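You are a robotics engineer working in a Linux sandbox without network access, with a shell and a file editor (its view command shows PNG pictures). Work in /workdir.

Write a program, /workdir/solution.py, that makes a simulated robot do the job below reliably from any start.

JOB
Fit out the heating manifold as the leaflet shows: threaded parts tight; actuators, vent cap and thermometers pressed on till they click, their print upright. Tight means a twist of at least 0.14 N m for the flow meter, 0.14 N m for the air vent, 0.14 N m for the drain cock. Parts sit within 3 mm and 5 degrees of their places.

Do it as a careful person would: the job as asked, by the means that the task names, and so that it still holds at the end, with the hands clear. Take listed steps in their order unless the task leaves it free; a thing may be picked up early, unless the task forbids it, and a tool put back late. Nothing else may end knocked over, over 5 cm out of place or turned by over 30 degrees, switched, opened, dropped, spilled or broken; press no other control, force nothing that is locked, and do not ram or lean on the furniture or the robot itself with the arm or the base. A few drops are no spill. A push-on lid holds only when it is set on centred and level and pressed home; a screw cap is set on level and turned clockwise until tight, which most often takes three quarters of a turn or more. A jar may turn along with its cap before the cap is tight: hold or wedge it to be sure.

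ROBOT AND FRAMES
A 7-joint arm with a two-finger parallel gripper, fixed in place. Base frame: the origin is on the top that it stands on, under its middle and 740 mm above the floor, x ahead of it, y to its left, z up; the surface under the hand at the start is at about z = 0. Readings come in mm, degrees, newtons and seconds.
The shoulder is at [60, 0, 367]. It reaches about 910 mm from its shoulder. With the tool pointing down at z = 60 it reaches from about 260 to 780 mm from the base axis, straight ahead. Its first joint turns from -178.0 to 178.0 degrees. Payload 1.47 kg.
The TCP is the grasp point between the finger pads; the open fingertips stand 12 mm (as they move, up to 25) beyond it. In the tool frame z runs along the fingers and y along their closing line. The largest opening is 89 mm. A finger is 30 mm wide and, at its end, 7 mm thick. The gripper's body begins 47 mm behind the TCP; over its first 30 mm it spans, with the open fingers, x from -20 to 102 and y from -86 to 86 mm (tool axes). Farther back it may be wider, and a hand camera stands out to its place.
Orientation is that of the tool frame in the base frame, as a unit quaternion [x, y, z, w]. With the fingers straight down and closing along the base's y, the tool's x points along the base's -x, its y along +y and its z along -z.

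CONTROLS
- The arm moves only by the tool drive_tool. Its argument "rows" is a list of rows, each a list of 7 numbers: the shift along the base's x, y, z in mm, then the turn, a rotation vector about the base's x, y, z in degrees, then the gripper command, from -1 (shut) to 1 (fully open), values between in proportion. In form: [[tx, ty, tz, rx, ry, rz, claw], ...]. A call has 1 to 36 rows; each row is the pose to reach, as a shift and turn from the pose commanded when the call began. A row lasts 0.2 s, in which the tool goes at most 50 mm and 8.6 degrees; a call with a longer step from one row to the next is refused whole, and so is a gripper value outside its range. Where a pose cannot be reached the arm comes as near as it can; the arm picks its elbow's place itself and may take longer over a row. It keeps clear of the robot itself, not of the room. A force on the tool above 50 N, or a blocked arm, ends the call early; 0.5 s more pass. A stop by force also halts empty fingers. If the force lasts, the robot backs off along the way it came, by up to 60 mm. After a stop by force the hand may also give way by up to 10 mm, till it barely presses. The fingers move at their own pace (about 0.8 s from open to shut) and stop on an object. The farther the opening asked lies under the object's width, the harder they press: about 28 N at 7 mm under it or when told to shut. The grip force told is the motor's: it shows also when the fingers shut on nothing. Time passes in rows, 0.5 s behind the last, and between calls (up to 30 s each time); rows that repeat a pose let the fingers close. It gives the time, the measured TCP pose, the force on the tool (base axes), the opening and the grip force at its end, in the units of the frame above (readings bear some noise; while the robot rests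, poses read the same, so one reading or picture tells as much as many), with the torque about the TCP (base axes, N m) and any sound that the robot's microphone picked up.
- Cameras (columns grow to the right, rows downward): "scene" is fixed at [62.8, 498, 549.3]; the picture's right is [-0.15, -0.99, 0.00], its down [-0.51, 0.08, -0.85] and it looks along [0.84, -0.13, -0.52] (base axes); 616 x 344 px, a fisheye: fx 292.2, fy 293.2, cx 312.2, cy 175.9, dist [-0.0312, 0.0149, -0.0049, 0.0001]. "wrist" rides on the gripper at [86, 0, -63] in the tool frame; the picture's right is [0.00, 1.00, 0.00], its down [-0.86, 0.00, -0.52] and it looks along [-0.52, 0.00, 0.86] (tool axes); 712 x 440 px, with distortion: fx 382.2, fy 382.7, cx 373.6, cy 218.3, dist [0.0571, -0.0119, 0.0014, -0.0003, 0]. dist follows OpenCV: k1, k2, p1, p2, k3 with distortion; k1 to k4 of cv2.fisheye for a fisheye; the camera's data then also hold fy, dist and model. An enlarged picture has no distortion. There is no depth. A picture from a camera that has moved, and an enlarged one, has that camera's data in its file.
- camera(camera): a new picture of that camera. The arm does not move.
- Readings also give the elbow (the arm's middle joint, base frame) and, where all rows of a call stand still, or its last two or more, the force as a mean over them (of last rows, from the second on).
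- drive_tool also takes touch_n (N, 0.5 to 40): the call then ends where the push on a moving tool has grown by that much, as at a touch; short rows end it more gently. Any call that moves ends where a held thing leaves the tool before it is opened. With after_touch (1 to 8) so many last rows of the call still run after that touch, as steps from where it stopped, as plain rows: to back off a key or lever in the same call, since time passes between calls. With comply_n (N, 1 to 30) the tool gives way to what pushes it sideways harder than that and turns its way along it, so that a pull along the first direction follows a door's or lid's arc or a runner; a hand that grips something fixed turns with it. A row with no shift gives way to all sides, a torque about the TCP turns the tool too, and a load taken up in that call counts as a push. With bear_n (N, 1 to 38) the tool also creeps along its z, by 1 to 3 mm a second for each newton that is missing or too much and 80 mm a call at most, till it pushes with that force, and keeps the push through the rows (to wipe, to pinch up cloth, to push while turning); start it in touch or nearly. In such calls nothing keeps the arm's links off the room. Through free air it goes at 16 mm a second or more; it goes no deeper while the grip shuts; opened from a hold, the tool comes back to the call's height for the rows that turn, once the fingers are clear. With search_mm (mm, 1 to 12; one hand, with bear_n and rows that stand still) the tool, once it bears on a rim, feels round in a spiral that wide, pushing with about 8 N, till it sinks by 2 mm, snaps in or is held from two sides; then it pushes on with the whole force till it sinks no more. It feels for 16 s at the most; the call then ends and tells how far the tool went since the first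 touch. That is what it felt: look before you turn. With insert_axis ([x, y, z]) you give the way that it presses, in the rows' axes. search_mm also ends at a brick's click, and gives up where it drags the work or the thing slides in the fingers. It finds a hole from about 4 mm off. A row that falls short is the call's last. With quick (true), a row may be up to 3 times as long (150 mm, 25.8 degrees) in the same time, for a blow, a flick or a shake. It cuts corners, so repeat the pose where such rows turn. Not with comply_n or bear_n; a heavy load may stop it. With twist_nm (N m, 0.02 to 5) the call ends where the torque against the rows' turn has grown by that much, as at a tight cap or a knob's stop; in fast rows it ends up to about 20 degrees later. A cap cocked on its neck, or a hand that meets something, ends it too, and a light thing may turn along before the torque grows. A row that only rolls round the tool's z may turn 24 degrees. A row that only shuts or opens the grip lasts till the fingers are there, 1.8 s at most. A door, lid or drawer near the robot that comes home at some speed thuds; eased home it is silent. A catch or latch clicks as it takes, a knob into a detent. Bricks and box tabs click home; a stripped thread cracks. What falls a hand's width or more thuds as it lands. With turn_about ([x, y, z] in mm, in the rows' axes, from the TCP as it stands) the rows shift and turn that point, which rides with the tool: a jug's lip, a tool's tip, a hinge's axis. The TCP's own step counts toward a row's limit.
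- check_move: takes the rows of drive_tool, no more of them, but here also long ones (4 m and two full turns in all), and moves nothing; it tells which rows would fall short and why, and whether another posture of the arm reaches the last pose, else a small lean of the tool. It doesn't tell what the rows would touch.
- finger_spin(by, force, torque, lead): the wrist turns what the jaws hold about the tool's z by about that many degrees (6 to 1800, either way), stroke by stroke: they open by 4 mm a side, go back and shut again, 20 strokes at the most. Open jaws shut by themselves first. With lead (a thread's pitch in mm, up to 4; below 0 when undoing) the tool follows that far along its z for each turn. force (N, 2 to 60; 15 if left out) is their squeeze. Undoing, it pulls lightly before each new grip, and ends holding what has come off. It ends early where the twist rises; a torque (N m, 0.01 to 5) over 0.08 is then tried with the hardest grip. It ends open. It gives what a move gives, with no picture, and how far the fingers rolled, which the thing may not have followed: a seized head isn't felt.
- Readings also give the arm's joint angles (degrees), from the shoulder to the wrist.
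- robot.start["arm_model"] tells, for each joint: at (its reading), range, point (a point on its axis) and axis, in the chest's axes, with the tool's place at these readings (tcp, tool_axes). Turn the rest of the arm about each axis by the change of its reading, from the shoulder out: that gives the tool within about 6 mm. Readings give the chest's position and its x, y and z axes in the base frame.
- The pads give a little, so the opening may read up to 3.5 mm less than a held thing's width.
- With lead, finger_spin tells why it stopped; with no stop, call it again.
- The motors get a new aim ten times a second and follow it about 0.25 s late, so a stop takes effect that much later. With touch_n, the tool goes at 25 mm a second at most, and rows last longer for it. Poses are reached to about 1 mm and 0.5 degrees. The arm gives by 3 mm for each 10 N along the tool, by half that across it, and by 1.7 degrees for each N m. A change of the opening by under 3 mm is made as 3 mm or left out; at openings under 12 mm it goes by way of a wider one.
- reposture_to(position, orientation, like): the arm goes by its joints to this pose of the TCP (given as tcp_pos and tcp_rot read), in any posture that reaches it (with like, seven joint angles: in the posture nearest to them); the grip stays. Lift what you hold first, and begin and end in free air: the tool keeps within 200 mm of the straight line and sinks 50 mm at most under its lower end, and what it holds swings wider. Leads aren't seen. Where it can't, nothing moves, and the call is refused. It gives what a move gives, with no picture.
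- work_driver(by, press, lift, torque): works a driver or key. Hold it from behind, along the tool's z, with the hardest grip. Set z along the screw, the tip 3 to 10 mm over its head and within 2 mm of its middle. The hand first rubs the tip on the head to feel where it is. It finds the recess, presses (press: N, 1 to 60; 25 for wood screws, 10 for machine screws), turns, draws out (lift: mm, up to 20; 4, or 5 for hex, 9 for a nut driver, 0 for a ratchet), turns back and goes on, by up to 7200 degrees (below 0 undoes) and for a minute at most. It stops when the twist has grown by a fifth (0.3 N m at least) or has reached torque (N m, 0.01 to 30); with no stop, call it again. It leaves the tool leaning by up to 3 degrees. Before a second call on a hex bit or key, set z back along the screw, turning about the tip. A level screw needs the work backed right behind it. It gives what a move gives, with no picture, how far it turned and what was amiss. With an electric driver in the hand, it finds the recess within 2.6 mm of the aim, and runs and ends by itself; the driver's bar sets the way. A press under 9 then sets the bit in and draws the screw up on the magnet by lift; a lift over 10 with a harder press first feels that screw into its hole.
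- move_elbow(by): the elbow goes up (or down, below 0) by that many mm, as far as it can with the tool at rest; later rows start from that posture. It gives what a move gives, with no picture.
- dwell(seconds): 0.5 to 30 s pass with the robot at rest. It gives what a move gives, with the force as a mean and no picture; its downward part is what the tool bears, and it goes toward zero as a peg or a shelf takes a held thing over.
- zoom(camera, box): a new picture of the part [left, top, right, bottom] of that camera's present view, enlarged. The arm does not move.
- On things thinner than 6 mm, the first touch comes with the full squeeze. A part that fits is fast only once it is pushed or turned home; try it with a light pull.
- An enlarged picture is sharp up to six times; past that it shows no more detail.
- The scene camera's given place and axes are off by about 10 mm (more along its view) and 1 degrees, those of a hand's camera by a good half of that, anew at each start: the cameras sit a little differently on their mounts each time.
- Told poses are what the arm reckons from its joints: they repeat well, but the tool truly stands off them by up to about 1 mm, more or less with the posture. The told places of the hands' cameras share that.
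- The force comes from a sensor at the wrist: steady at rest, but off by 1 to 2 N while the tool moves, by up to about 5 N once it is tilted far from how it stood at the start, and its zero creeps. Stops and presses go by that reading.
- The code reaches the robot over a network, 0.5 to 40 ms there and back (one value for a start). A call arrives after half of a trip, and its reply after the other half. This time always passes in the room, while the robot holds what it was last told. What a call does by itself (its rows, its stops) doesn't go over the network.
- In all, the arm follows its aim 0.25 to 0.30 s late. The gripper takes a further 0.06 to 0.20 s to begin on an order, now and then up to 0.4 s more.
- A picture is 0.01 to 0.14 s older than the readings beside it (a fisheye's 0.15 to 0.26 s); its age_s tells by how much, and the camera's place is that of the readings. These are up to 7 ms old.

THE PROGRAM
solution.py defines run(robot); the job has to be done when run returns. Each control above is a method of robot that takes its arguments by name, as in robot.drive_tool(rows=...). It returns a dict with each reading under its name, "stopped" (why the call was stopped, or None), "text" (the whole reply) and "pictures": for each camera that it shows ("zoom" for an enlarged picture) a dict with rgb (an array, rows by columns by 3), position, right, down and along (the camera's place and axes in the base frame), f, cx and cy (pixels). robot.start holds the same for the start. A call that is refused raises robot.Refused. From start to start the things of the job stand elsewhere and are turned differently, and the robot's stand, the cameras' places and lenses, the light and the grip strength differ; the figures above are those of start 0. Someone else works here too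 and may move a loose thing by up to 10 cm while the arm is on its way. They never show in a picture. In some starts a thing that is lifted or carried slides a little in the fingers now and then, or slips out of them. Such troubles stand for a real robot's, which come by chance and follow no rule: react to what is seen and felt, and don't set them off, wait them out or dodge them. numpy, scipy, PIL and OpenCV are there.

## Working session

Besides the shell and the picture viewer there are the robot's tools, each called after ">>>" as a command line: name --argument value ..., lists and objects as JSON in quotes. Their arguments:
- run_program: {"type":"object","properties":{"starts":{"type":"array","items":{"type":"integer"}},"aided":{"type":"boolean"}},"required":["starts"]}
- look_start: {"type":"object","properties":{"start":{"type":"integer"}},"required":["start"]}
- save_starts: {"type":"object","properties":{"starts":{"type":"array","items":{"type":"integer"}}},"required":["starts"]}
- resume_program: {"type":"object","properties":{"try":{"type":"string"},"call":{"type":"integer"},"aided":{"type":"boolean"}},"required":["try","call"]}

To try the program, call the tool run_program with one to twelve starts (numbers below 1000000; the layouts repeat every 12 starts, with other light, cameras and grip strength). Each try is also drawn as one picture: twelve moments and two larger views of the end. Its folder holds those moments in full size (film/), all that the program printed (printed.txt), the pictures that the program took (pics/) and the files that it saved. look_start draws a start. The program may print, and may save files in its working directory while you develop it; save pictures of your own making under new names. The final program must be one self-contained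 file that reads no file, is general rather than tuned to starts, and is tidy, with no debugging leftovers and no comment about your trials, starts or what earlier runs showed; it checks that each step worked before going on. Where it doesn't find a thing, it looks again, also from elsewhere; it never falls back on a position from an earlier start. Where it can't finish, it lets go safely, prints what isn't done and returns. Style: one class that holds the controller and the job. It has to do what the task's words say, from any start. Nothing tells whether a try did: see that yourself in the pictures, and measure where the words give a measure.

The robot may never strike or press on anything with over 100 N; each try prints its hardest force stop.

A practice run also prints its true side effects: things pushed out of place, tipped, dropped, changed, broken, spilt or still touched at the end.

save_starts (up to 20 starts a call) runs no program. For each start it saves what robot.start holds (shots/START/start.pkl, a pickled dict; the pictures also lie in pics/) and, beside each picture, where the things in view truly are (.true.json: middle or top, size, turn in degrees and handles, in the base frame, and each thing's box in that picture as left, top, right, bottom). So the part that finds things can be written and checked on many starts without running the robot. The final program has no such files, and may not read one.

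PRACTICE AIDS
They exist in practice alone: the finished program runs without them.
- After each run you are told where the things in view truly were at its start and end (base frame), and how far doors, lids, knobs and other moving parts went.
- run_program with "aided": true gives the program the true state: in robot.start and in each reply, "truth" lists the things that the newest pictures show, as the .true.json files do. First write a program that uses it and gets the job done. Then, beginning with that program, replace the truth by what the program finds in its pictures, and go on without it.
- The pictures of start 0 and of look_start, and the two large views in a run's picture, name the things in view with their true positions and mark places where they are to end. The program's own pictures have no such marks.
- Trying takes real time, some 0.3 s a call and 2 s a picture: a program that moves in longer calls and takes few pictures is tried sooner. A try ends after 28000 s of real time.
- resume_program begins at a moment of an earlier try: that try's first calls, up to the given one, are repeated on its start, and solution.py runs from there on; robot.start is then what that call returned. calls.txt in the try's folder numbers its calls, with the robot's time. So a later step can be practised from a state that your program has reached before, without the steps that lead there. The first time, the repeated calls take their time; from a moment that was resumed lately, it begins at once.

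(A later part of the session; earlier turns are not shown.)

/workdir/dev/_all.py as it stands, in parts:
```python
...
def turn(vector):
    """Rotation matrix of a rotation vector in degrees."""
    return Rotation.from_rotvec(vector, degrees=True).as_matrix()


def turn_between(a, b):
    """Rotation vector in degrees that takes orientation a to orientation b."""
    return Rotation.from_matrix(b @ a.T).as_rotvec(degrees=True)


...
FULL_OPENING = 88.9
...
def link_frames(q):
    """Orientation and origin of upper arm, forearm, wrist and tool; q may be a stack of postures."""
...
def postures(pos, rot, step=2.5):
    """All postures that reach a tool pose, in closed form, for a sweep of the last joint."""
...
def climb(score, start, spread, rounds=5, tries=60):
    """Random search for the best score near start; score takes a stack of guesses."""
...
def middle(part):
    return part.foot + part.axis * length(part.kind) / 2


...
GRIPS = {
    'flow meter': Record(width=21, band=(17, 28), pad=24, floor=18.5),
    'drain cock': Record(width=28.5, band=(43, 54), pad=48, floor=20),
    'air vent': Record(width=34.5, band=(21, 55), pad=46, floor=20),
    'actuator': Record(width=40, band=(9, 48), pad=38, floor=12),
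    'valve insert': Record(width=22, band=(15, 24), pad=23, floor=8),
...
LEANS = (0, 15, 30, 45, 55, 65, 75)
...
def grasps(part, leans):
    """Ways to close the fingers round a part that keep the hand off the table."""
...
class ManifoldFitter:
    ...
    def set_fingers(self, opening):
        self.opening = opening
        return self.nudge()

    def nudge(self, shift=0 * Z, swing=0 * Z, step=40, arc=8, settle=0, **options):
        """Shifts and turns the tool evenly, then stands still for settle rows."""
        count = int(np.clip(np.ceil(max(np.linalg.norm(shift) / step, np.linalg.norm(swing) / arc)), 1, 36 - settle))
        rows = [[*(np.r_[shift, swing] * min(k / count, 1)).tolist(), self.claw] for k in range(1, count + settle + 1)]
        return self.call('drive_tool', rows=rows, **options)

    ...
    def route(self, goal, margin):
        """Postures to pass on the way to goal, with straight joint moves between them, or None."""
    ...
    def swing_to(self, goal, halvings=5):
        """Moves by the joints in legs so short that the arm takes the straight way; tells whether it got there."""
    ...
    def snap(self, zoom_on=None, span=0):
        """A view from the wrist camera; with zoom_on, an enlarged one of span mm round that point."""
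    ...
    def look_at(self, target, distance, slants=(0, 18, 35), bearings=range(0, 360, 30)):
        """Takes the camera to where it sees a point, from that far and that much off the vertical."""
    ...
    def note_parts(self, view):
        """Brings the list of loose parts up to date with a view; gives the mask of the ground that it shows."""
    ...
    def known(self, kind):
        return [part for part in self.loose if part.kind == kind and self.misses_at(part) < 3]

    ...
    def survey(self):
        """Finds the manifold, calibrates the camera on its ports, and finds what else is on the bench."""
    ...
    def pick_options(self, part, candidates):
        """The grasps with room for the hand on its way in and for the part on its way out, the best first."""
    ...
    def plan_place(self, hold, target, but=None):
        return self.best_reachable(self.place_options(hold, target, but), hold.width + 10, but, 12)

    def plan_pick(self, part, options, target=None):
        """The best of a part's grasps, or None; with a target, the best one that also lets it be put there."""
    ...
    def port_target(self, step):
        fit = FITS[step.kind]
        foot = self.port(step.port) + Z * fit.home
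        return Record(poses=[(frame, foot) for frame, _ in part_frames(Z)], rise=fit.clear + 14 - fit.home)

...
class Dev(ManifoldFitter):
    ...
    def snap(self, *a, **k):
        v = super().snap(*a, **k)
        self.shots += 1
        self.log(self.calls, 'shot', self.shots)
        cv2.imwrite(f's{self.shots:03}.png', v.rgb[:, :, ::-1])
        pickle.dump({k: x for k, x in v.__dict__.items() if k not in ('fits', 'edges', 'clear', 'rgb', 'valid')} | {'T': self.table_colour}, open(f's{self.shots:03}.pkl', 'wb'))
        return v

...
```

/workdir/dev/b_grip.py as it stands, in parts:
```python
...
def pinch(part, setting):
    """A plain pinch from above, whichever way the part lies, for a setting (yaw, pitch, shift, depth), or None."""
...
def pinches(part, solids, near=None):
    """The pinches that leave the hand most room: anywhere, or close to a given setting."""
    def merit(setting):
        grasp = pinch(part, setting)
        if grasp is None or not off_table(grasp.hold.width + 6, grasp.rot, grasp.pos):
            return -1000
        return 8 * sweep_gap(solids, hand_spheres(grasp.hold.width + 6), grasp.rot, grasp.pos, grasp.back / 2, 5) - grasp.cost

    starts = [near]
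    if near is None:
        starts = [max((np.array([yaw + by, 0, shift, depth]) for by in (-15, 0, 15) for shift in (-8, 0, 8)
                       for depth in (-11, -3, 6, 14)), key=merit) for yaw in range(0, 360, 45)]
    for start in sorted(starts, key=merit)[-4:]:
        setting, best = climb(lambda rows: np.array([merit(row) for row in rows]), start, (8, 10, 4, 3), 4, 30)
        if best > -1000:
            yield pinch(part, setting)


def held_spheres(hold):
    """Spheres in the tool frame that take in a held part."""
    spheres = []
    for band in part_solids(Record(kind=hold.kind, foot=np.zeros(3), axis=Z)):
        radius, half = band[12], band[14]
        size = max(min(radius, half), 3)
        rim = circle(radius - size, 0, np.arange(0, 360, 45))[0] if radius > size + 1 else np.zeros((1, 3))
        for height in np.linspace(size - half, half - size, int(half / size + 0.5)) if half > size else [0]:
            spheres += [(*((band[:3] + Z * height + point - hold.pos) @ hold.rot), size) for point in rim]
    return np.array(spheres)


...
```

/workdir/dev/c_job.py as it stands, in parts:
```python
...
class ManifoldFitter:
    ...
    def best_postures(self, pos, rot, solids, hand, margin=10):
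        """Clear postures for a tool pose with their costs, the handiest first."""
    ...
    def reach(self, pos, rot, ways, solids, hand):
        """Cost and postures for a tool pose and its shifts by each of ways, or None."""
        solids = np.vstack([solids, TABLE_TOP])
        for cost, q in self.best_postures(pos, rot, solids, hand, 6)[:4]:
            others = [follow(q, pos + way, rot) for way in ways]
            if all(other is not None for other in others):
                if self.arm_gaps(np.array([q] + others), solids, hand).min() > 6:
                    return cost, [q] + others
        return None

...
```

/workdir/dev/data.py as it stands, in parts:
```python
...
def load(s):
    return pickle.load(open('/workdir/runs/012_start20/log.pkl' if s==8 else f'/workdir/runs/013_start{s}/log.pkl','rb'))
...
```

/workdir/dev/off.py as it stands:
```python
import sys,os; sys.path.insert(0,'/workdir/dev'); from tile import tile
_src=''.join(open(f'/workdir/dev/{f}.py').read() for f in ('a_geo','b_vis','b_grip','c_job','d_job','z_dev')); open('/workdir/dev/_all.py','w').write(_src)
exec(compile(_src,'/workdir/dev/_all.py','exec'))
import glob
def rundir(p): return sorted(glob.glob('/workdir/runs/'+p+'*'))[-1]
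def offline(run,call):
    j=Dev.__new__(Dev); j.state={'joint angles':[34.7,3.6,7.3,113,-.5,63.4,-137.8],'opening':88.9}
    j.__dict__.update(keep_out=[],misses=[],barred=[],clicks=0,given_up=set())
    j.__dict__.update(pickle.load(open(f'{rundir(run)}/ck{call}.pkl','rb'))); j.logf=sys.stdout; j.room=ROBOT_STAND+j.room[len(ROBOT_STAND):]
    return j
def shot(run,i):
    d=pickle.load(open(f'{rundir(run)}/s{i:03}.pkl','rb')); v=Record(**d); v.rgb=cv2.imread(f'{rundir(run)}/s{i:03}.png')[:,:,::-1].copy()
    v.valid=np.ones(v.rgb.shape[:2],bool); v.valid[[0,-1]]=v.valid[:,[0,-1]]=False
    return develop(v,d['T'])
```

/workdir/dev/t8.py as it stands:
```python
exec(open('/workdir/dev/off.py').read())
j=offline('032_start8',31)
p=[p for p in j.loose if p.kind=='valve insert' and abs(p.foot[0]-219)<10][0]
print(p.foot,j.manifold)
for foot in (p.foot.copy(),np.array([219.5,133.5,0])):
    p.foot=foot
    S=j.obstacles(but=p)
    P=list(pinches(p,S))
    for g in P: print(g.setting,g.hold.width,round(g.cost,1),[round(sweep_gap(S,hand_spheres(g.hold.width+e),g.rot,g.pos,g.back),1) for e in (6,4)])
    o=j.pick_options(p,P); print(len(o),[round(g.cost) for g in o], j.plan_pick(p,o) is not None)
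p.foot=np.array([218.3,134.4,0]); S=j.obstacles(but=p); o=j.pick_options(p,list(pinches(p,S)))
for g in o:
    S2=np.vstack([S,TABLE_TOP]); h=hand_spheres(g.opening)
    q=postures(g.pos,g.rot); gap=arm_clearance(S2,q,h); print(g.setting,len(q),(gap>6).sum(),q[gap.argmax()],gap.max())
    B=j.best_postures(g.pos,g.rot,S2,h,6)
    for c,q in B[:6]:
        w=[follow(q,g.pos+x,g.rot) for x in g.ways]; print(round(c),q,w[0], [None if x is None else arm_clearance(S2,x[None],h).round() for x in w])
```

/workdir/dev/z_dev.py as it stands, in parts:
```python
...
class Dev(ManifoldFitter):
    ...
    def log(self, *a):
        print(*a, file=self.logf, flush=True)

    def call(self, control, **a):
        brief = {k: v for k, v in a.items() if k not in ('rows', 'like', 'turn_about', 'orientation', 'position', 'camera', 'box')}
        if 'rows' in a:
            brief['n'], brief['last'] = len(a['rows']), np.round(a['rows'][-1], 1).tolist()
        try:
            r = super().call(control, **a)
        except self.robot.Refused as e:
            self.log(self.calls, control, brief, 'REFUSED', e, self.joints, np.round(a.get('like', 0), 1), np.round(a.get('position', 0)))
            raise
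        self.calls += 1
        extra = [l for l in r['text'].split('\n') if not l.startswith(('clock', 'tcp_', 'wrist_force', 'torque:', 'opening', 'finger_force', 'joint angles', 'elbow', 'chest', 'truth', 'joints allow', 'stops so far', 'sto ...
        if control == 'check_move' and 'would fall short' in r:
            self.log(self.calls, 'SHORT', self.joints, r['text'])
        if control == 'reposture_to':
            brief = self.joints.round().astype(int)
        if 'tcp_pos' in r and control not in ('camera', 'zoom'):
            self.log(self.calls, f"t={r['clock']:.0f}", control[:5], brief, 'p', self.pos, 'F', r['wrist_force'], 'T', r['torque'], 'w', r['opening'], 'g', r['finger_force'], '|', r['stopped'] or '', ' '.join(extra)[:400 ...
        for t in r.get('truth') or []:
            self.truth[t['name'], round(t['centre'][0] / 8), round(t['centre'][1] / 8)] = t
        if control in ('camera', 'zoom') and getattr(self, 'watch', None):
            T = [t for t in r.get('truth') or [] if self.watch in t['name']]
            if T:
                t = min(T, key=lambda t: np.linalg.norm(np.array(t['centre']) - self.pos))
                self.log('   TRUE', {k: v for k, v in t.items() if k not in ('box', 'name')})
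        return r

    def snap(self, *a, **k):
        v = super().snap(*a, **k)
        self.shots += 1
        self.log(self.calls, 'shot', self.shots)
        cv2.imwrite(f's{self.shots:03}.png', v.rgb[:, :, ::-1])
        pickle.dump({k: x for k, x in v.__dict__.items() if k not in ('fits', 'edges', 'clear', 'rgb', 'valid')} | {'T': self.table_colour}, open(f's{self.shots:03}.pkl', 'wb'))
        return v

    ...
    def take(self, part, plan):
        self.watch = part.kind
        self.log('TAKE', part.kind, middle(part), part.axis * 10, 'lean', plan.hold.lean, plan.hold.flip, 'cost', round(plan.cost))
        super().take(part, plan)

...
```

```bash
cd /workdir && export OMP_NUM_THREADS=1 && python3 - <<'E'
p='dev/c_job.py'; s=open(p).read()
s=s.replace('''        for cost, q in self.best_postures(pos, rot, solids, hand, 6)[:4]:
''','''        ranked = self.best_postures(pos, rot, solids, hand, 6)
        for cost, q in ranked[:3] + ranked[3::4]:
''')
open(p,'w').write(s)
p='dev/b_grip.py'; s=open(p).read()
a=s.index('    starts = [near]'); b=s.index('def held_spheres')
s=s[:a]+'''    starts = [near]
    if near is None:
        starts = [max((np.array([yaw + by, pitch, shift, depth]) for by in (-15, 0, 15) for shift in (-8, 0, 8)
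                       for depth in (-11, -3, 6, 14)), key=merit) for yaw in range(0, 360, 45) for pitch in (0, 20, -20)]
    for start in sorted(starts, key=merit)[-12:]:
        setting, best = climb(lambda rows: np.array([merit(row) for row in rows]), start, (8, 6, 4, 3), 4, 25)
        if best > -1000:
            yield pinch(part, setting)


'''+s[b:]
open(p,'w').write(s)
E
./m e5; head -10 dev/t8.py > dev/t9.py; time python3 dev/t9.py | cut -c1-150 | sed 's/np.float64//g' | tail -28
```

```text
[218.3 134.4   0. ] [216.  151.2   0.2]
[39.7  6.7 -0.2 -4.7] 22 2.6 [(-1.3), (-0.7)]
[240.2   0.1   4.7  -3.4] 22 2.9 [(-2.7), (-1.8)]
[11.8 -8.6 -8.3  5.1] 22 6.4 [(2.5), (2.3)]
[197.9  13.1   8.7   2.8] 22 6.9 [(1.7), (1.4)]
[270.3 -11.    5.5  -3. ] 22 4.0 [(-1.4), (-1.4)]
[83.  15.5 -2.4 -2.1] 22 3.2 [(-2.3), (-1.3)]
[  1.1  -6.  -11.1   0.1] 22 7.6 [(4.3), (4.3)]
[192.9  13.   11.1  -4.7] 22 10.5 [(3.0), (2.8)]
[ 78.8   2.  -10.2  -1.5] 22 6.8 [(-1.7), (-0.8)]
[259.8  -1.7   9.7  -3.4] 22 6.0 [(-1.8), (-0.8)]
[19.6  0.2 -2.9 -4.4] 22 3.7 [(5.0), (4.7)]
[-0.   1.2 -8.6 -3.2] 22 5.2 [(5.3), (5.3)]
6 [29, 37, 43, 51, 54, 56] True
[74.8  9.4 -4.7  0.8] 22 3.4 [(-3.4), (-2.9)]
[19.4 -9.1 -8.1 -1.2] 22 5.6 [(3.1), (2.8)]
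[204.1   8.5   7.6  -4.6] 22 7.5 [(2.2), (2.4)]
[269.2 -17.5   1.   -3.4] 22 1.9 [(-2.7), (-2.6)]
[82.6 19.  -1.1 -2.8] 22 2.9 [(-3.6), (-2.7)]
[11.7 -6.9 -9.6 -2.4] 22 7.0 [(3.5), (3.6)]
[193.8  11.1  11.2  -2.7] 22 7.9 [(2.8), (2.8)]
[234.7   0.8   6.4  -3.6] 22 4.1 [(-2.6), (-2.3)]
[90.  0. -8. -3.] 22 4.8 [(-2.6), (-2.1)]
[270.3  -4.2   6.5  -2.2] 22 4.2 [(-2.6), (-2.1)]
[20.  -2.4 -5.  -2.9] 22 3.1 [(4.1), (4.2)]
[  0.5  -3.2 -11.4  -3.1] 22 7.3 [(5.0), (5.0)]
6 [36, 51, 54, 57, 58, 60] True
real	0m8.732s
user	0m8.709s
sys	0m0.026s
```

```bash
cd /workdir && cat > dev/e9.py <<'E'


def drop_on_way(j, step, rng):
    place = j.plan_place(j.held, j.port_target(step))
    way = [j.joints] + (j.route(place.postures[1], 22) or j.route(place.postures[1], 9))
    Q = np.vstack([np.linspace(a, b, 60) for a, b in zip(way, way[1:])]); leg = np.repeat(np.arange(len(way) - 1), 60)
    R, P = link_frames(Q)[3]
    keep = [0]
    for k in range(len(Q)):
        if np.linalg.norm(P[k] - P[keep[-1]]) > 35 or np.linalg.norm(turn_between(R[keep[-1]], R[k])) > 6.5: keep.append(k)
    i = int(rng.random() ** 0.6 * len(keep)); i = max(0, i - 2)
    for q in way[1:leg[keep[i]] + 1] + [Q[keep[i]]]: j.swing_to(q)
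    ks = (keep[i + 1:i + 5] + [keep[-1]] * 4)[:4]
    op = 2 * (j.held.width + 8) / FULL_OPENING - 1
    rows = [[*(P[k] - j.pos).tolist(), *turn_between(j.rot, R[k]).tolist(), -1 if n < 1 else op] for n, k in enumerate(ks)]
    j.call('drive_tool', rows=rows)
    j.held = None; j.opening = GRIPS[step.kind].width + 8
    j.call('dwell', seconds=2)
    return P[ks[1]]


def run(robot):
    j = Dev(robot); j.survey(); rng = np.random.default_rng(int(abs(j.manifold[1])))
    j.set_fingers(88); out = []; seen = []
    j.log('ROOM'); pickle.dump((j.room, j.manifold, j.mount), open('room.pkl', 'wb'))
    for step in j.steps * 2:
        try:
            parts = j.known(step.kind)
            if not parts: continue
            j.loose = [p for p in j.loose]; target = j.port_target(step)
            plans = [(p, j.plan_pick(p, j.pick_options(p, grasps(p, LEANS)), target)) for p in parts]
            plans = [(p, pl) for p, pl in plans if pl]
            if not plans: continue
            j.take(*plans[rng.integers(len(plans))])
            others = [middle(p) for p in j.loose if p.kind == step.kind] + [c for k, c in seen if k == step.kind]
            at = drop_on_way(j, step, rng); j.set_fingers(88); first = j.shots + 1; T = []
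            for b in (0, 1, 2):
                if T: break
                v = j.look_at(at * [1, 1, 0], 420, (0, 18, 35), range(120 * b, 120 * b + 120 + 240 * (b == 0), 30))
                T = [t for t in j.state.get('truth') or j.last_truth if step.kind in t['name'] and all(np.linalg.norm(np.array(t['centre']) - c) > 8 for c in others)]
            if not T:
                j.log('DROP', step.kind, at, 'LOST'); out.append((step.kind, at, None, first, j.shots)); continue
            t = min(T, key=lambda t: np.linalg.norm(np.array(t['centre']) - at)); c = np.array(t['centre'], float)
            found = j.note_parts(v) is not None and [p for p in j.loose if p.kind == step.kind and np.linalg.norm(middle(p) - c) < 3.5]
            local = turn(-Z * j.manifold[2]) @ (c - j.manifold * [1, 1, 0])
            j.log('DROP', step.kind, at, 'to', c, 'local', local, 'tilt', t['tilt'], 'found', bool(found))
            if not found:
                j.loose = [p for p in j.loose if np.linalg.norm(middle(p) - c) > 25]; seen.append((step.kind, c))
                for b in (0, 120, 240): j.look_at(c, 210, (18, 30, 8), range(b - 30, b + 31, 30))
            out.append((step.kind, at, t, first, j.shots)); pickle.dump(out, open('drops.pkl', 'wb'))
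        except (Trouble, robot.Refused) as e:
            j.log('TROUBLE', e); j.held = None; j.set_fingers(88); j.nudge(Z * 50)
E
python3 - <<'E'
p='/workdir/dev/z_dev.py'; s=open(p).read()
s=s.replace("        for t in r.get('truth') or []:\n","        if control in ('camera', 'zoom'):\n            self.last_truth = r.get('truth') or []\n        for t in r.get('truth') or []:\n")
s=s.replace("| {'T': self.table_colour}","| {'T': self.table_colour, 'truth': self.last_truth}")
open(p,'w').write(s)
E
sed -i "s/j.state.get('truth') or j.last_truth/j.last_truth/" dev/e9.py; ./m e9
```

```text
(no output)
```

>>> run_program --starts '[11,4]' --aided true

```text
start 11: the program crashed; ended at 89 s after 48 calls; force stops 0; side effects: none; picture: runs/033_start11/film.png
truly, at the start (base frame, mm): lock ring middle [177.0, 496.0, 7.0], turned 39.0 degrees; valve insert middle [349.0, 241.0, 15.0], turned 70.0 degrees; lock ring middle [231.0, 699.0, 7.0], turned -74.0 degrees; valve insert middle [280.0, 31.0, 15.0], turned 87.0 degrees; lock ring middle [132.0, 430.0, 7.0], turned 149.0 degrees; valve insert middle [178.0, -273.0, 15.0], turned -117.0 degrees; flow meter middle [31.0, 377.0, 11.0], turned 8.0 degrees; valve actuator middle [499.0, -115.0, 20.0], turned 79.0 degrees; flow meter middle [416.0, 366.0, 11.0], turned 3.0 degrees; valve actuator middle [278.0, -263.0, 20.0], turned 116.0 degrees; flow meter middle [96.0, 678.0, 11.0], turned -42.0 degrees; valve actuator middle [348.0, -137.0, 20.0], turned -63.0 degrees; red thermometer middle [109.0, -228.0, 15.0], turned -154.0 degrees; blue thermometer middle [357.0, 20.0, 15.0], turned -147.0 degrees; air vent middle [420.0, 473.0, 17.0], turned 1.0 degrees; vent cap middle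 [59.0, 514.0, 7.0], turned -28.0 degrees
truly, at the end (base frame, mm): lock ring middle [177.0, 496.0, 7.0], turned 39.0 degrees; valve insert middle [349.0, 241.0, 15.0], turned 70.0 degrees; lock ring middle [231.0, 699.0, 7.0], turned -74.0 degrees; valve insert middle [280.0, 31.0, 15.0], turned 87.0 degrees; lock ring middle [132.0, 430.0, 7.0], turned 149.0 degrees; valve insert middle [178.0, -273.0, 15.0], turned -117.0 degrees; flow meter middle [31.0, 377.0, 11.0], turned 8.0 degrees; valve actuator middle [499.0, -115.0, 20.0], turned 79.0 degrees; flow meter middle [416.0, 366.0, 11.0], turned 3.0 degrees; valve actuator middle [278.0, -263.0, 20.0], turned 116.0 degrees; flow meter middle [253.0, 346.0, 11.0], turned -133.0 degrees; valve actuator middle [348.0, -137.0, 20.0], turned -63.0 degrees; red thermometer middle [109.0, -228.0, 15.0], turned -154.0 degrees; blue thermometer middle [357.0, 20.0, 15.0], turned -147.0 degrees; air vent middle [420.0, 473.0, 17.0], turned 1.0 degrees; vent cap middle [59.0, 514.0, 7.0], turned -28.0 degrees
Traceback (most recent call last):
  File "solution.py", line 2035, in run
    found = j.note_parts(v) is not None and [p for p in j.loose if p.kind == step.kind and np.linalg.norm(middle(p) - c) < 3.5]
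            ~~~~~~~~~~~~^^^
  File "solution.py", line 1235, in note_parts
    ground = self.open_ground(view)
  File "solution.py", line 1228, in open_ground
    return view.clear & cover(view, [top]) & ~cover(view, map(corners, self.obstacles_fixed()))
           ^^^^^^^^^^
AttributeError: 'NoneType' object has no attribute 'clear'

start 4: the program crashed; ended at 273 s after 163 calls; force stops 0; side effects: none; picture: runs/033_start4/film.png
truly, at the start (base frame, mm): lock ring middle [374.0, 563.0, 7.0], turned 87.0 degrees; valve insert middle [215.0, -259.0, 15.0], turned -55.0 degrees; lock ring middle [161.0, 531.0, 7.0], turned -127.0 degrees; valve insert middle [408.0, -6.0, 15.0], turned -171.0 degrees; lock ring middle [285.0, 392.0, 7.0], turned -3.0 degrees; valve insert middle [517.0, -204.0, 15.0], turned 146.0 degrees; valve actuator middle [448.0, -125.0, 20.0], turned 14.0 degrees; flow meter middle [161.0, 618.0, 11.0], turned -92.0 degrees; valve actuator middle [141.0, -255.0, 20.0], turned -123.0 degrees; flow meter middle [383.0, 390.0, 11.0], turned 125.0 degrees; valve actuator middle [348.0, -211.0, 27.0], turned -95.0 degrees; red thermometer middle [376.0, 118.0, 15.0], turned -105.0 degrees; blue thermometer middle [335.0, -6.0, 15.0], turned 6.0 degrees; air vent middle [123.0, 369.0, 17.0], turned 121.0 degrees; vent cap middle [419.0, 668.0, 7.0], turned -50.0 degrees; drain cock middle [385.0, 218.0, 14.0], turned -69.0 degrees
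truly, at the end (base frame, mm): lock ring middle [432.0, 230.0, 7.0], turned -26.0 degrees; valve insert middle [215.0, -259.0, 15.0], turned -55.0 degrees; lock ring middle [256.0, 406.0, 7.0], turned -64.0 degrees; valve insert middle [408.0, -6.0, 15.0], turned -171.0 degrees; lock ring middle [288.0, 390.0, 7.0], turned -4.0 degrees; valve insert middle [517.0, -204.0, 15.0], turned 146.0 degrees; flow meter middle [169.0, 503.0, 11.0], turned -120.0 degrees; valve actuator middle [448.0, -125.0, 20.0], turned 14.0 degrees; flow meter middle [260.0, 345.0, 11.0], turned -64.0 degrees; valve actuator middle [141.0, -255.0, 20.0], turned -123.0 degrees; flow meter middle [420.0, 173.0, 11.0], turned -46.0 degrees; valve actuator middle [348.0, -211.0, 27.0], turned -95.0 degrees; red thermometer middle [376.0, 118.0, 15.0], turned -105.0 degrees; blue thermometer middle [335.0, -6.0, 15.0], turned 6.0 degrees; air vent middle [55.0, 164.0, 17.0], turned -80.0 degrees; vent cap middle [453.0, 462.0, 8.0], turned 57.0 degrees
Traceback (most recent call last):
  File "solution.py", line 2035, in run
    found = j.note_parts(v) is not None and [p for p in j.loose if p.kind == step.kind and np.linalg.norm(middle(p) - c) < 3.5]
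            ~~~~~~~~~~~~^^^
  File "solution.py", line 1235, in note_parts
    ground = self.open_ground(view)
  File "solution.py", line 1228, in open_ground
    return view.clear & cover(view, [top]) & ~cover(view, map(corners, self.obstacles_fixed()))
           ^^^^^^^^^^
AttributeError: 'NoneType' object has no attribute 'clear'
```

```bash
cd /workdir; grep -h "DROP\|TROUBLE" runs/033_*/log.txt | cut -c1-150
```

```text
DROP flow meter [351.3 189.  190.7] to [418. 175.  11.] local [151.4 -25.2  11. ] tilt 96 found True
DROP flow meter [ 93.3 457.9 111.8] to [169. 503.  11.] local [-97.9 302.7  11. ] tilt 96 found True
DROP flow meter [344.2 268.6 198.2] to [260. 345.  11.] local [ -6.7 144.7  11. ] tilt 96 found True
DROP lock ring [429.9 240.6 233.7] to [431. 230.   7.] local [164.3  29.9   7. ] tilt 0 found True
DROP lock ring [301.  370.2 151.9] to [256. 406.   7.] local [-10.8 205.7   7. ] tilt 0 found False
TROUBLE the lock ring needs another grasp
DROP drain cock [370.4 187.4 118.5] to [404. 211.  14.] local [137.4  10.8  14. ] tilt 87 found True
DROP air vent [240.1 213.4 202.3] to [ 55. 164.  17.] local [-211.6  -36.4   17. ] tilt 88 found False
```

```bash
cd /workdir && python3 - <<'E'
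p='dev/e9.py'; s=open(p).read()
s=s.replace("v = j.look_at(at * [1, 1, 0], 420, (0, 18, 35), range(120 * b, 120 * b + 120 + 240 * (b == 0), 30))","v = j.look_at(at * [1, 1, 0] + Z * 75, 360, (0, 18, 35), range(120 * b, 120 * b + 120 + 240 * (b == 0), 30)) or j.snap()")
s=s.replace("for b in (0, 120, 240): j.look_at(c, 210, (18, 30, 8), range(b - 30, b + 31, 30))","for b in (0, 120, 240): j.look_at(c + Z * 20, 200, (18, 30, 8, 45), range(b - 30, b + 31, 30))")
open(p,'w').write(s)
E
./m e9
```

```text
(no output)
```

>>> run_program --starts '[11,0]' --aided true

```text
start 11: the program ran to its end; ended at 621 s after 391 calls; force stops 0; side effects: mf ring0 on the floor; mf ring2 on the floor; mf vent was dropped, not set down; mf actuator1 was dropped, not set down; mf actuator0 was dropped, not set down; mf drain was dropped, not set down; picture: runs/034_start11/film.png
truly, at the start (base frame, mm): lock ring middle [177.0, 496.0, 7.0], turned 39.0 degrees; valve insert middle [349.0, 241.0, 15.0], turned 70.0 degrees; lock ring middle [231.0, 699.0, 7.0], turned -74.0 degrees; valve insert middle [280.0, 31.0, 15.0], turned 87.0 degrees; lock ring middle [132.0, 430.0, 7.0], turned 149.0 degrees; valve insert middle [178.0, -273.0, 15.0], turned -117.0 degrees; flow meter middle [31.0, 377.0, 11.0], turned 8.0 degrees; valve actuator middle [499.0, -115.0, 20.0], turned 79.0 degrees; flow meter middle [416.0, 366.0, 11.0], turned 3.0 degrees; valve actuator middle [278.0, -263.0, 20.0], turned 116.0 degrees; flow meter middle [96.0, 678.0, 11.0], turned -42.0 degrees; valve actuator middle [348.0, -137.0, 20.0], turned -63.0 degrees; red thermometer middle [109.0, -228.0, 15.0], turned -154.0 degrees; blue thermometer middle [357.0, 20.0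, 15.0], turned -147.0 degrees; air vent middle [420.0, 473.0, 17.0], turned 1.0 degrees; vent cap middle [59.0, 514.0, 7.0], turned -28.0 degrees
truly, at the end (base frame, mm):

start 0: the program ran to its end; ended at 570 s after 356 calls; force stops 0; side effects: mf meter0 on the floor; mf ring0 on the floor; picture: runs/034_start0/film.png
truly, at the start (base frame, mm): lock ring middle [566.0, 417.0, 7.0], turned -12.0 degrees; valve insert middle [329.0, 147.0, 15.0], turned 22.0 degrees; lock ring middle [320.0, 212.0, 7.0], turned -158.0 degrees; valve insert middle [291.0, -115.0, 15.0], turned 86.0 degrees; lock ring middle [672.0, 68.0, 7.0], turned 129.0 degrees; flow meter middle [467.0, 241.0, 11.0], turned 13.0 degrees; valve actuator middle [351.0, -157.0, 20.0], turned -147.0 degrees; flow meter middle [349.0, 351.0, 11.0], turned -56.0 degrees; flow meter middle [592.0, 62.0, 11.0], turned 97.0 degrees; valve actuator middle [325.0, -241.0, 20.0], turned -59.0 degrees; red thermometer middle [404.0, 37.0, 15.0], turned 21.0 degrees; blue thermometer middle [190.0, -308.0, 15.0], turned -145.0 degrees; air vent middle [549.0, 156.0, 17.0], turned -50.0 degrees; vent cap middle [382.0, 195.0, 7.0], turned -40.0 degrees; drain cock middle [436.0, 429.0, 14.0], turned 170.0 degrees; meter holder middle [651.0, 247.0, 6.0], turned -135.0 degrees
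truly, at the end (base frame, mm):
```

```bash
cd /workdir; grep -h "DROP\|TROUBLE" runs/034_*/log.txt | cut -c6-150 | tr -s ' ' | sed 's/\. / /g; s/\.\]/]/g'
```

```text
flow meter [426.2 2.8 173.1] to [427 63 11] local [-8.5 46.8 11 ] tilt 96 found False
flow meter [470.2 184 142.7] to [249 304 11] local [-304.6 92.3 11 ] tilt 96 found True
flow meter [180.9 349.4 91 ] to [-784 1543 -729] local [-1910.7 242.7 -729 ] tilt 96 found False
lock ring [397.6 -0.6 150.3] LOST
LE the fingers did not get round the lock ring
LE the lock ring is not where it was
drain cock [360.9 244.2 96.7] LOST
LE row 1 steps farther than a row can; nothing moved
vent cap [371.4 -59.3 174.6] LOST
valve insert [338.4 68.9 170 ] LOST
valve insert [ 333.8 -193 175.7] LOST
valve insert [345.3 -72.9 147.7] LOST
actuator [ 454.6 -157.4 184.2] LOST
actuator [296 -5.5 270.6] LOST
LE the blue thermometer needs another grasp
lock ring [530.5 80 170.5] LOST
LE the lock ring is not where it was
actuator [339 52.8 231.8] LOST
blue thermometer [455.5 121.5 346.5] LOST
flow meter [317.9 246.7 210.1] to [255 285 14] local [-10.9 85 14 ] tilt 104 found False
flow meter [134.6 355.9 126.2] to [168 357 11] local [-97.9 157.1 11 ] tilt 96 found True
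lock ring [232.3 366.1 131.7] to [ 68 -421 -725] local [-197.9 -620.9 -725 ] tilt 90 found False
lock ring [314 200.2 160.8] to [345 138 15] local [ 79.1 -62 15 ] tilt 90 found True
lock ring [319.2 538 140.6] to [322 544 19] local [ 56.2 344 19 ] tilt 0 found False
drain cock [462.1 619.3 265.8] LOST
air vent [388.9 269.4 295.7] to [381 102 17] local [115.1 -98 17 ] tilt 88 found True
vent cap [283.8 341.5 158 ] to [238 392 7] local [-27.8 192 7 ] tilt 0 found True
LE the valve insert needs another grasp
valve insert [220.3 201 128.6] to [294 235 -12] local [ 28.1 35 -12 ] tilt 180 found False
valve insert [293.5 95.8 146.7] to [243 48 10] local [ -22.9 -152 10 ] tilt 74 found True
actuator [249.1 148.2 291.7] to [435 532 20] local [169.2 332 20 ] tilt 90 found False
actuator [360.1 -11 172.4] LOST
actuator [232.3 260.1 150.2] LOST
LE the blue thermometer is not where it was
red thermometer [384 -42.4 195.6] LOST
LE the fingers did not get round the drain cock
air vent [325.5 96.2 137.3] LOST
LE the valve insert is not where it was
valve insert [ 293 -181.8 142 ] LOST
blue thermometer [571.8 189 364.3] LOST
```

View /workdir/runs/034_start11/film.png

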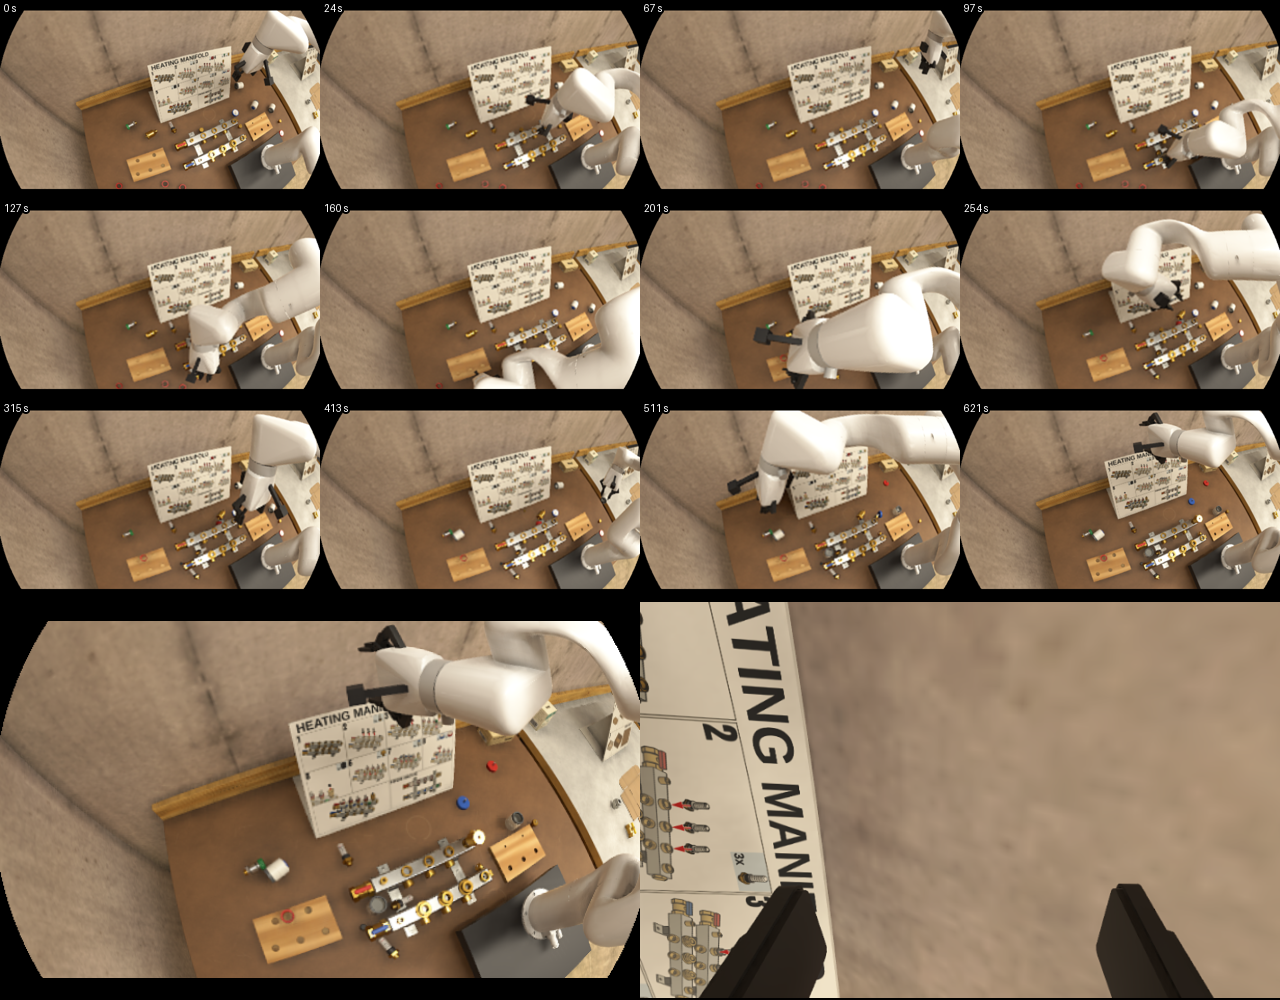

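```bash
cd /workdir; python3 - <<'E'
import pickle,glob
for r in ('034_start11','034_start0'):
    print(r,[len(pickle.load(open(f,'rb'))['truth']) for f in sorted(glob.glob(f'runs/{r}/s*.pkl'))])
E
```

```text
034_start11 [16, 16, 16, 16, 16, 16, 16, 16, 16, 16, 16, 16, 16, 16, 16, 16, 16, 16, 16, 16, 16, 16, 16, 16, 16, 16, 16, 16, 16, 16, 16, 16, 16, 16, 16, 16, 16, 16, 16, 16, 16, 16, 16, 16, 16, 16, 16, 16, 16, 16, 0, 0, 0, 0, 0, 0, 0, 0, 0, 0, 0, 0, 0, 0, 0, 0, 0, 0, 0, 0, 0, 0, 0, 0, 0, 0]
034_start0 [14, 15, 16, 16, 16, 16, 16, 16, 16, 16, 16, 16, 16, 15, 16, 14, 16, 16, 16, 16, 16, 16, 14, 14, 15, 0, 0, 0, 0, 0, 0, 0, 0, 0, 0, 0, 0, 0, 0, 0, 0, 0, 0, 0, 0, 0, 0, 0, 0, 0, 0, 0, 0, 0, 0, 0, 0, 0, 0, 0, 0, 0, 0, 0, 0, 0, 0, 0, 0, 0, 0, 0, 0]
```

```bash
cd /workdir; ls; wc -l dev/*.py
```

```text
ck29.pkl
dev
dev_bak_031
lg
m
mk.sh
mont.py
pics
rs
runs
shots
solution.py
start0
tr
v
EXP 021/022: insert is a progressive press fit: in grip 9N->foot 70, 16N->66, fingertip ~26N -> home foot 57 (no sound). thermometer: first bump at foot 71 (~18N), 62 at 22N, 'heard: snap' at ~28N -> foot 58 top 87. bear_n overshoots (52N stop) at break-through; pushing down gives radial-outward lateral force (~0.4*F) -> null it. Actuator on unseated insert tips over. After bear the commanded pose stays ~0.4mm/N lower.
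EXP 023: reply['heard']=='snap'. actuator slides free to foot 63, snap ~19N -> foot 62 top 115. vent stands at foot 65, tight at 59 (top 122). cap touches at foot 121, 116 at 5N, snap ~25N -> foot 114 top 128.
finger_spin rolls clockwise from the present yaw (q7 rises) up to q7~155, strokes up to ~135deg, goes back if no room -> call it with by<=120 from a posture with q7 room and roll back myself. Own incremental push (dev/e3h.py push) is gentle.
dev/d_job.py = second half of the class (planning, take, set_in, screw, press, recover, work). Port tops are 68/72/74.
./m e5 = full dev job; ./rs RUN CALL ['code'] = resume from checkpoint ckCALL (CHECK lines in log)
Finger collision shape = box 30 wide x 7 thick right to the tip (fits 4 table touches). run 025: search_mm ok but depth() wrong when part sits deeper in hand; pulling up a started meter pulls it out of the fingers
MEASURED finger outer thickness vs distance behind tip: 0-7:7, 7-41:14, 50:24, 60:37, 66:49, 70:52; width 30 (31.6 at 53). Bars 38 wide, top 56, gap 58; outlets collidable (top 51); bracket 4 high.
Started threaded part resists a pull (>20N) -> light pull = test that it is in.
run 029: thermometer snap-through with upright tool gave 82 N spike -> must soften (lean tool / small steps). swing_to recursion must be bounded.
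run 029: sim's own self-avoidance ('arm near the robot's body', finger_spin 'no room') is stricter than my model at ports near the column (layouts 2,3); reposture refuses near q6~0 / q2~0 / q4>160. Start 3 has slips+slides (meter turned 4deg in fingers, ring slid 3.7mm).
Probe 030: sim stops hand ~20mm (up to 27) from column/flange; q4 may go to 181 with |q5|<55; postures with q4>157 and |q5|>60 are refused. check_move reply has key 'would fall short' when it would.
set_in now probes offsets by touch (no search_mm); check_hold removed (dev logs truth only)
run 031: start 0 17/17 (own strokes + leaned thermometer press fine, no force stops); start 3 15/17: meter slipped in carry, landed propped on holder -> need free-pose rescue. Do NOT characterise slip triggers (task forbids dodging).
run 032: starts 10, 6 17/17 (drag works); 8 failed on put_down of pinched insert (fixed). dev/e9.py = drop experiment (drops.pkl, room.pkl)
  1989 dev/_all.py
   221 dev/a_geo.py
   156 dev/b_grip.py
   567 dev/b_vis.py
    49 dev/base.py
   387 dev/c_job.py
    28 dev/cal1.py
    30 dev/cal2.py
    17 dev/cal3.py
   556 dev/d_job.py
    12 dev/data.py
    22 dev/e1.py
    13 dev/e2.py
    93 dev/e3.py
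    81 dev/e3h.py
     7 dev/e4.py
     4 dev/e5.py
    26 dev/e7.py
    47 dev/e8.py
    52 dev/e9.py
    15 dev/holds.py
    20 dev/ins.py
    45 dev/kin.py
    16 dev/mos.py
    14 dev/off.py
    54 dev/plan.py
    31 dev/prof.py
     4 dev/sh.py
    14 dev/t.py
    10 dev/t2.py
    17 dev/t8.py
    10 dev/t9.py
    13 dev/tile.py
    31 dev/vt.py
   104 dev/z_dev.py
  4755 total
```

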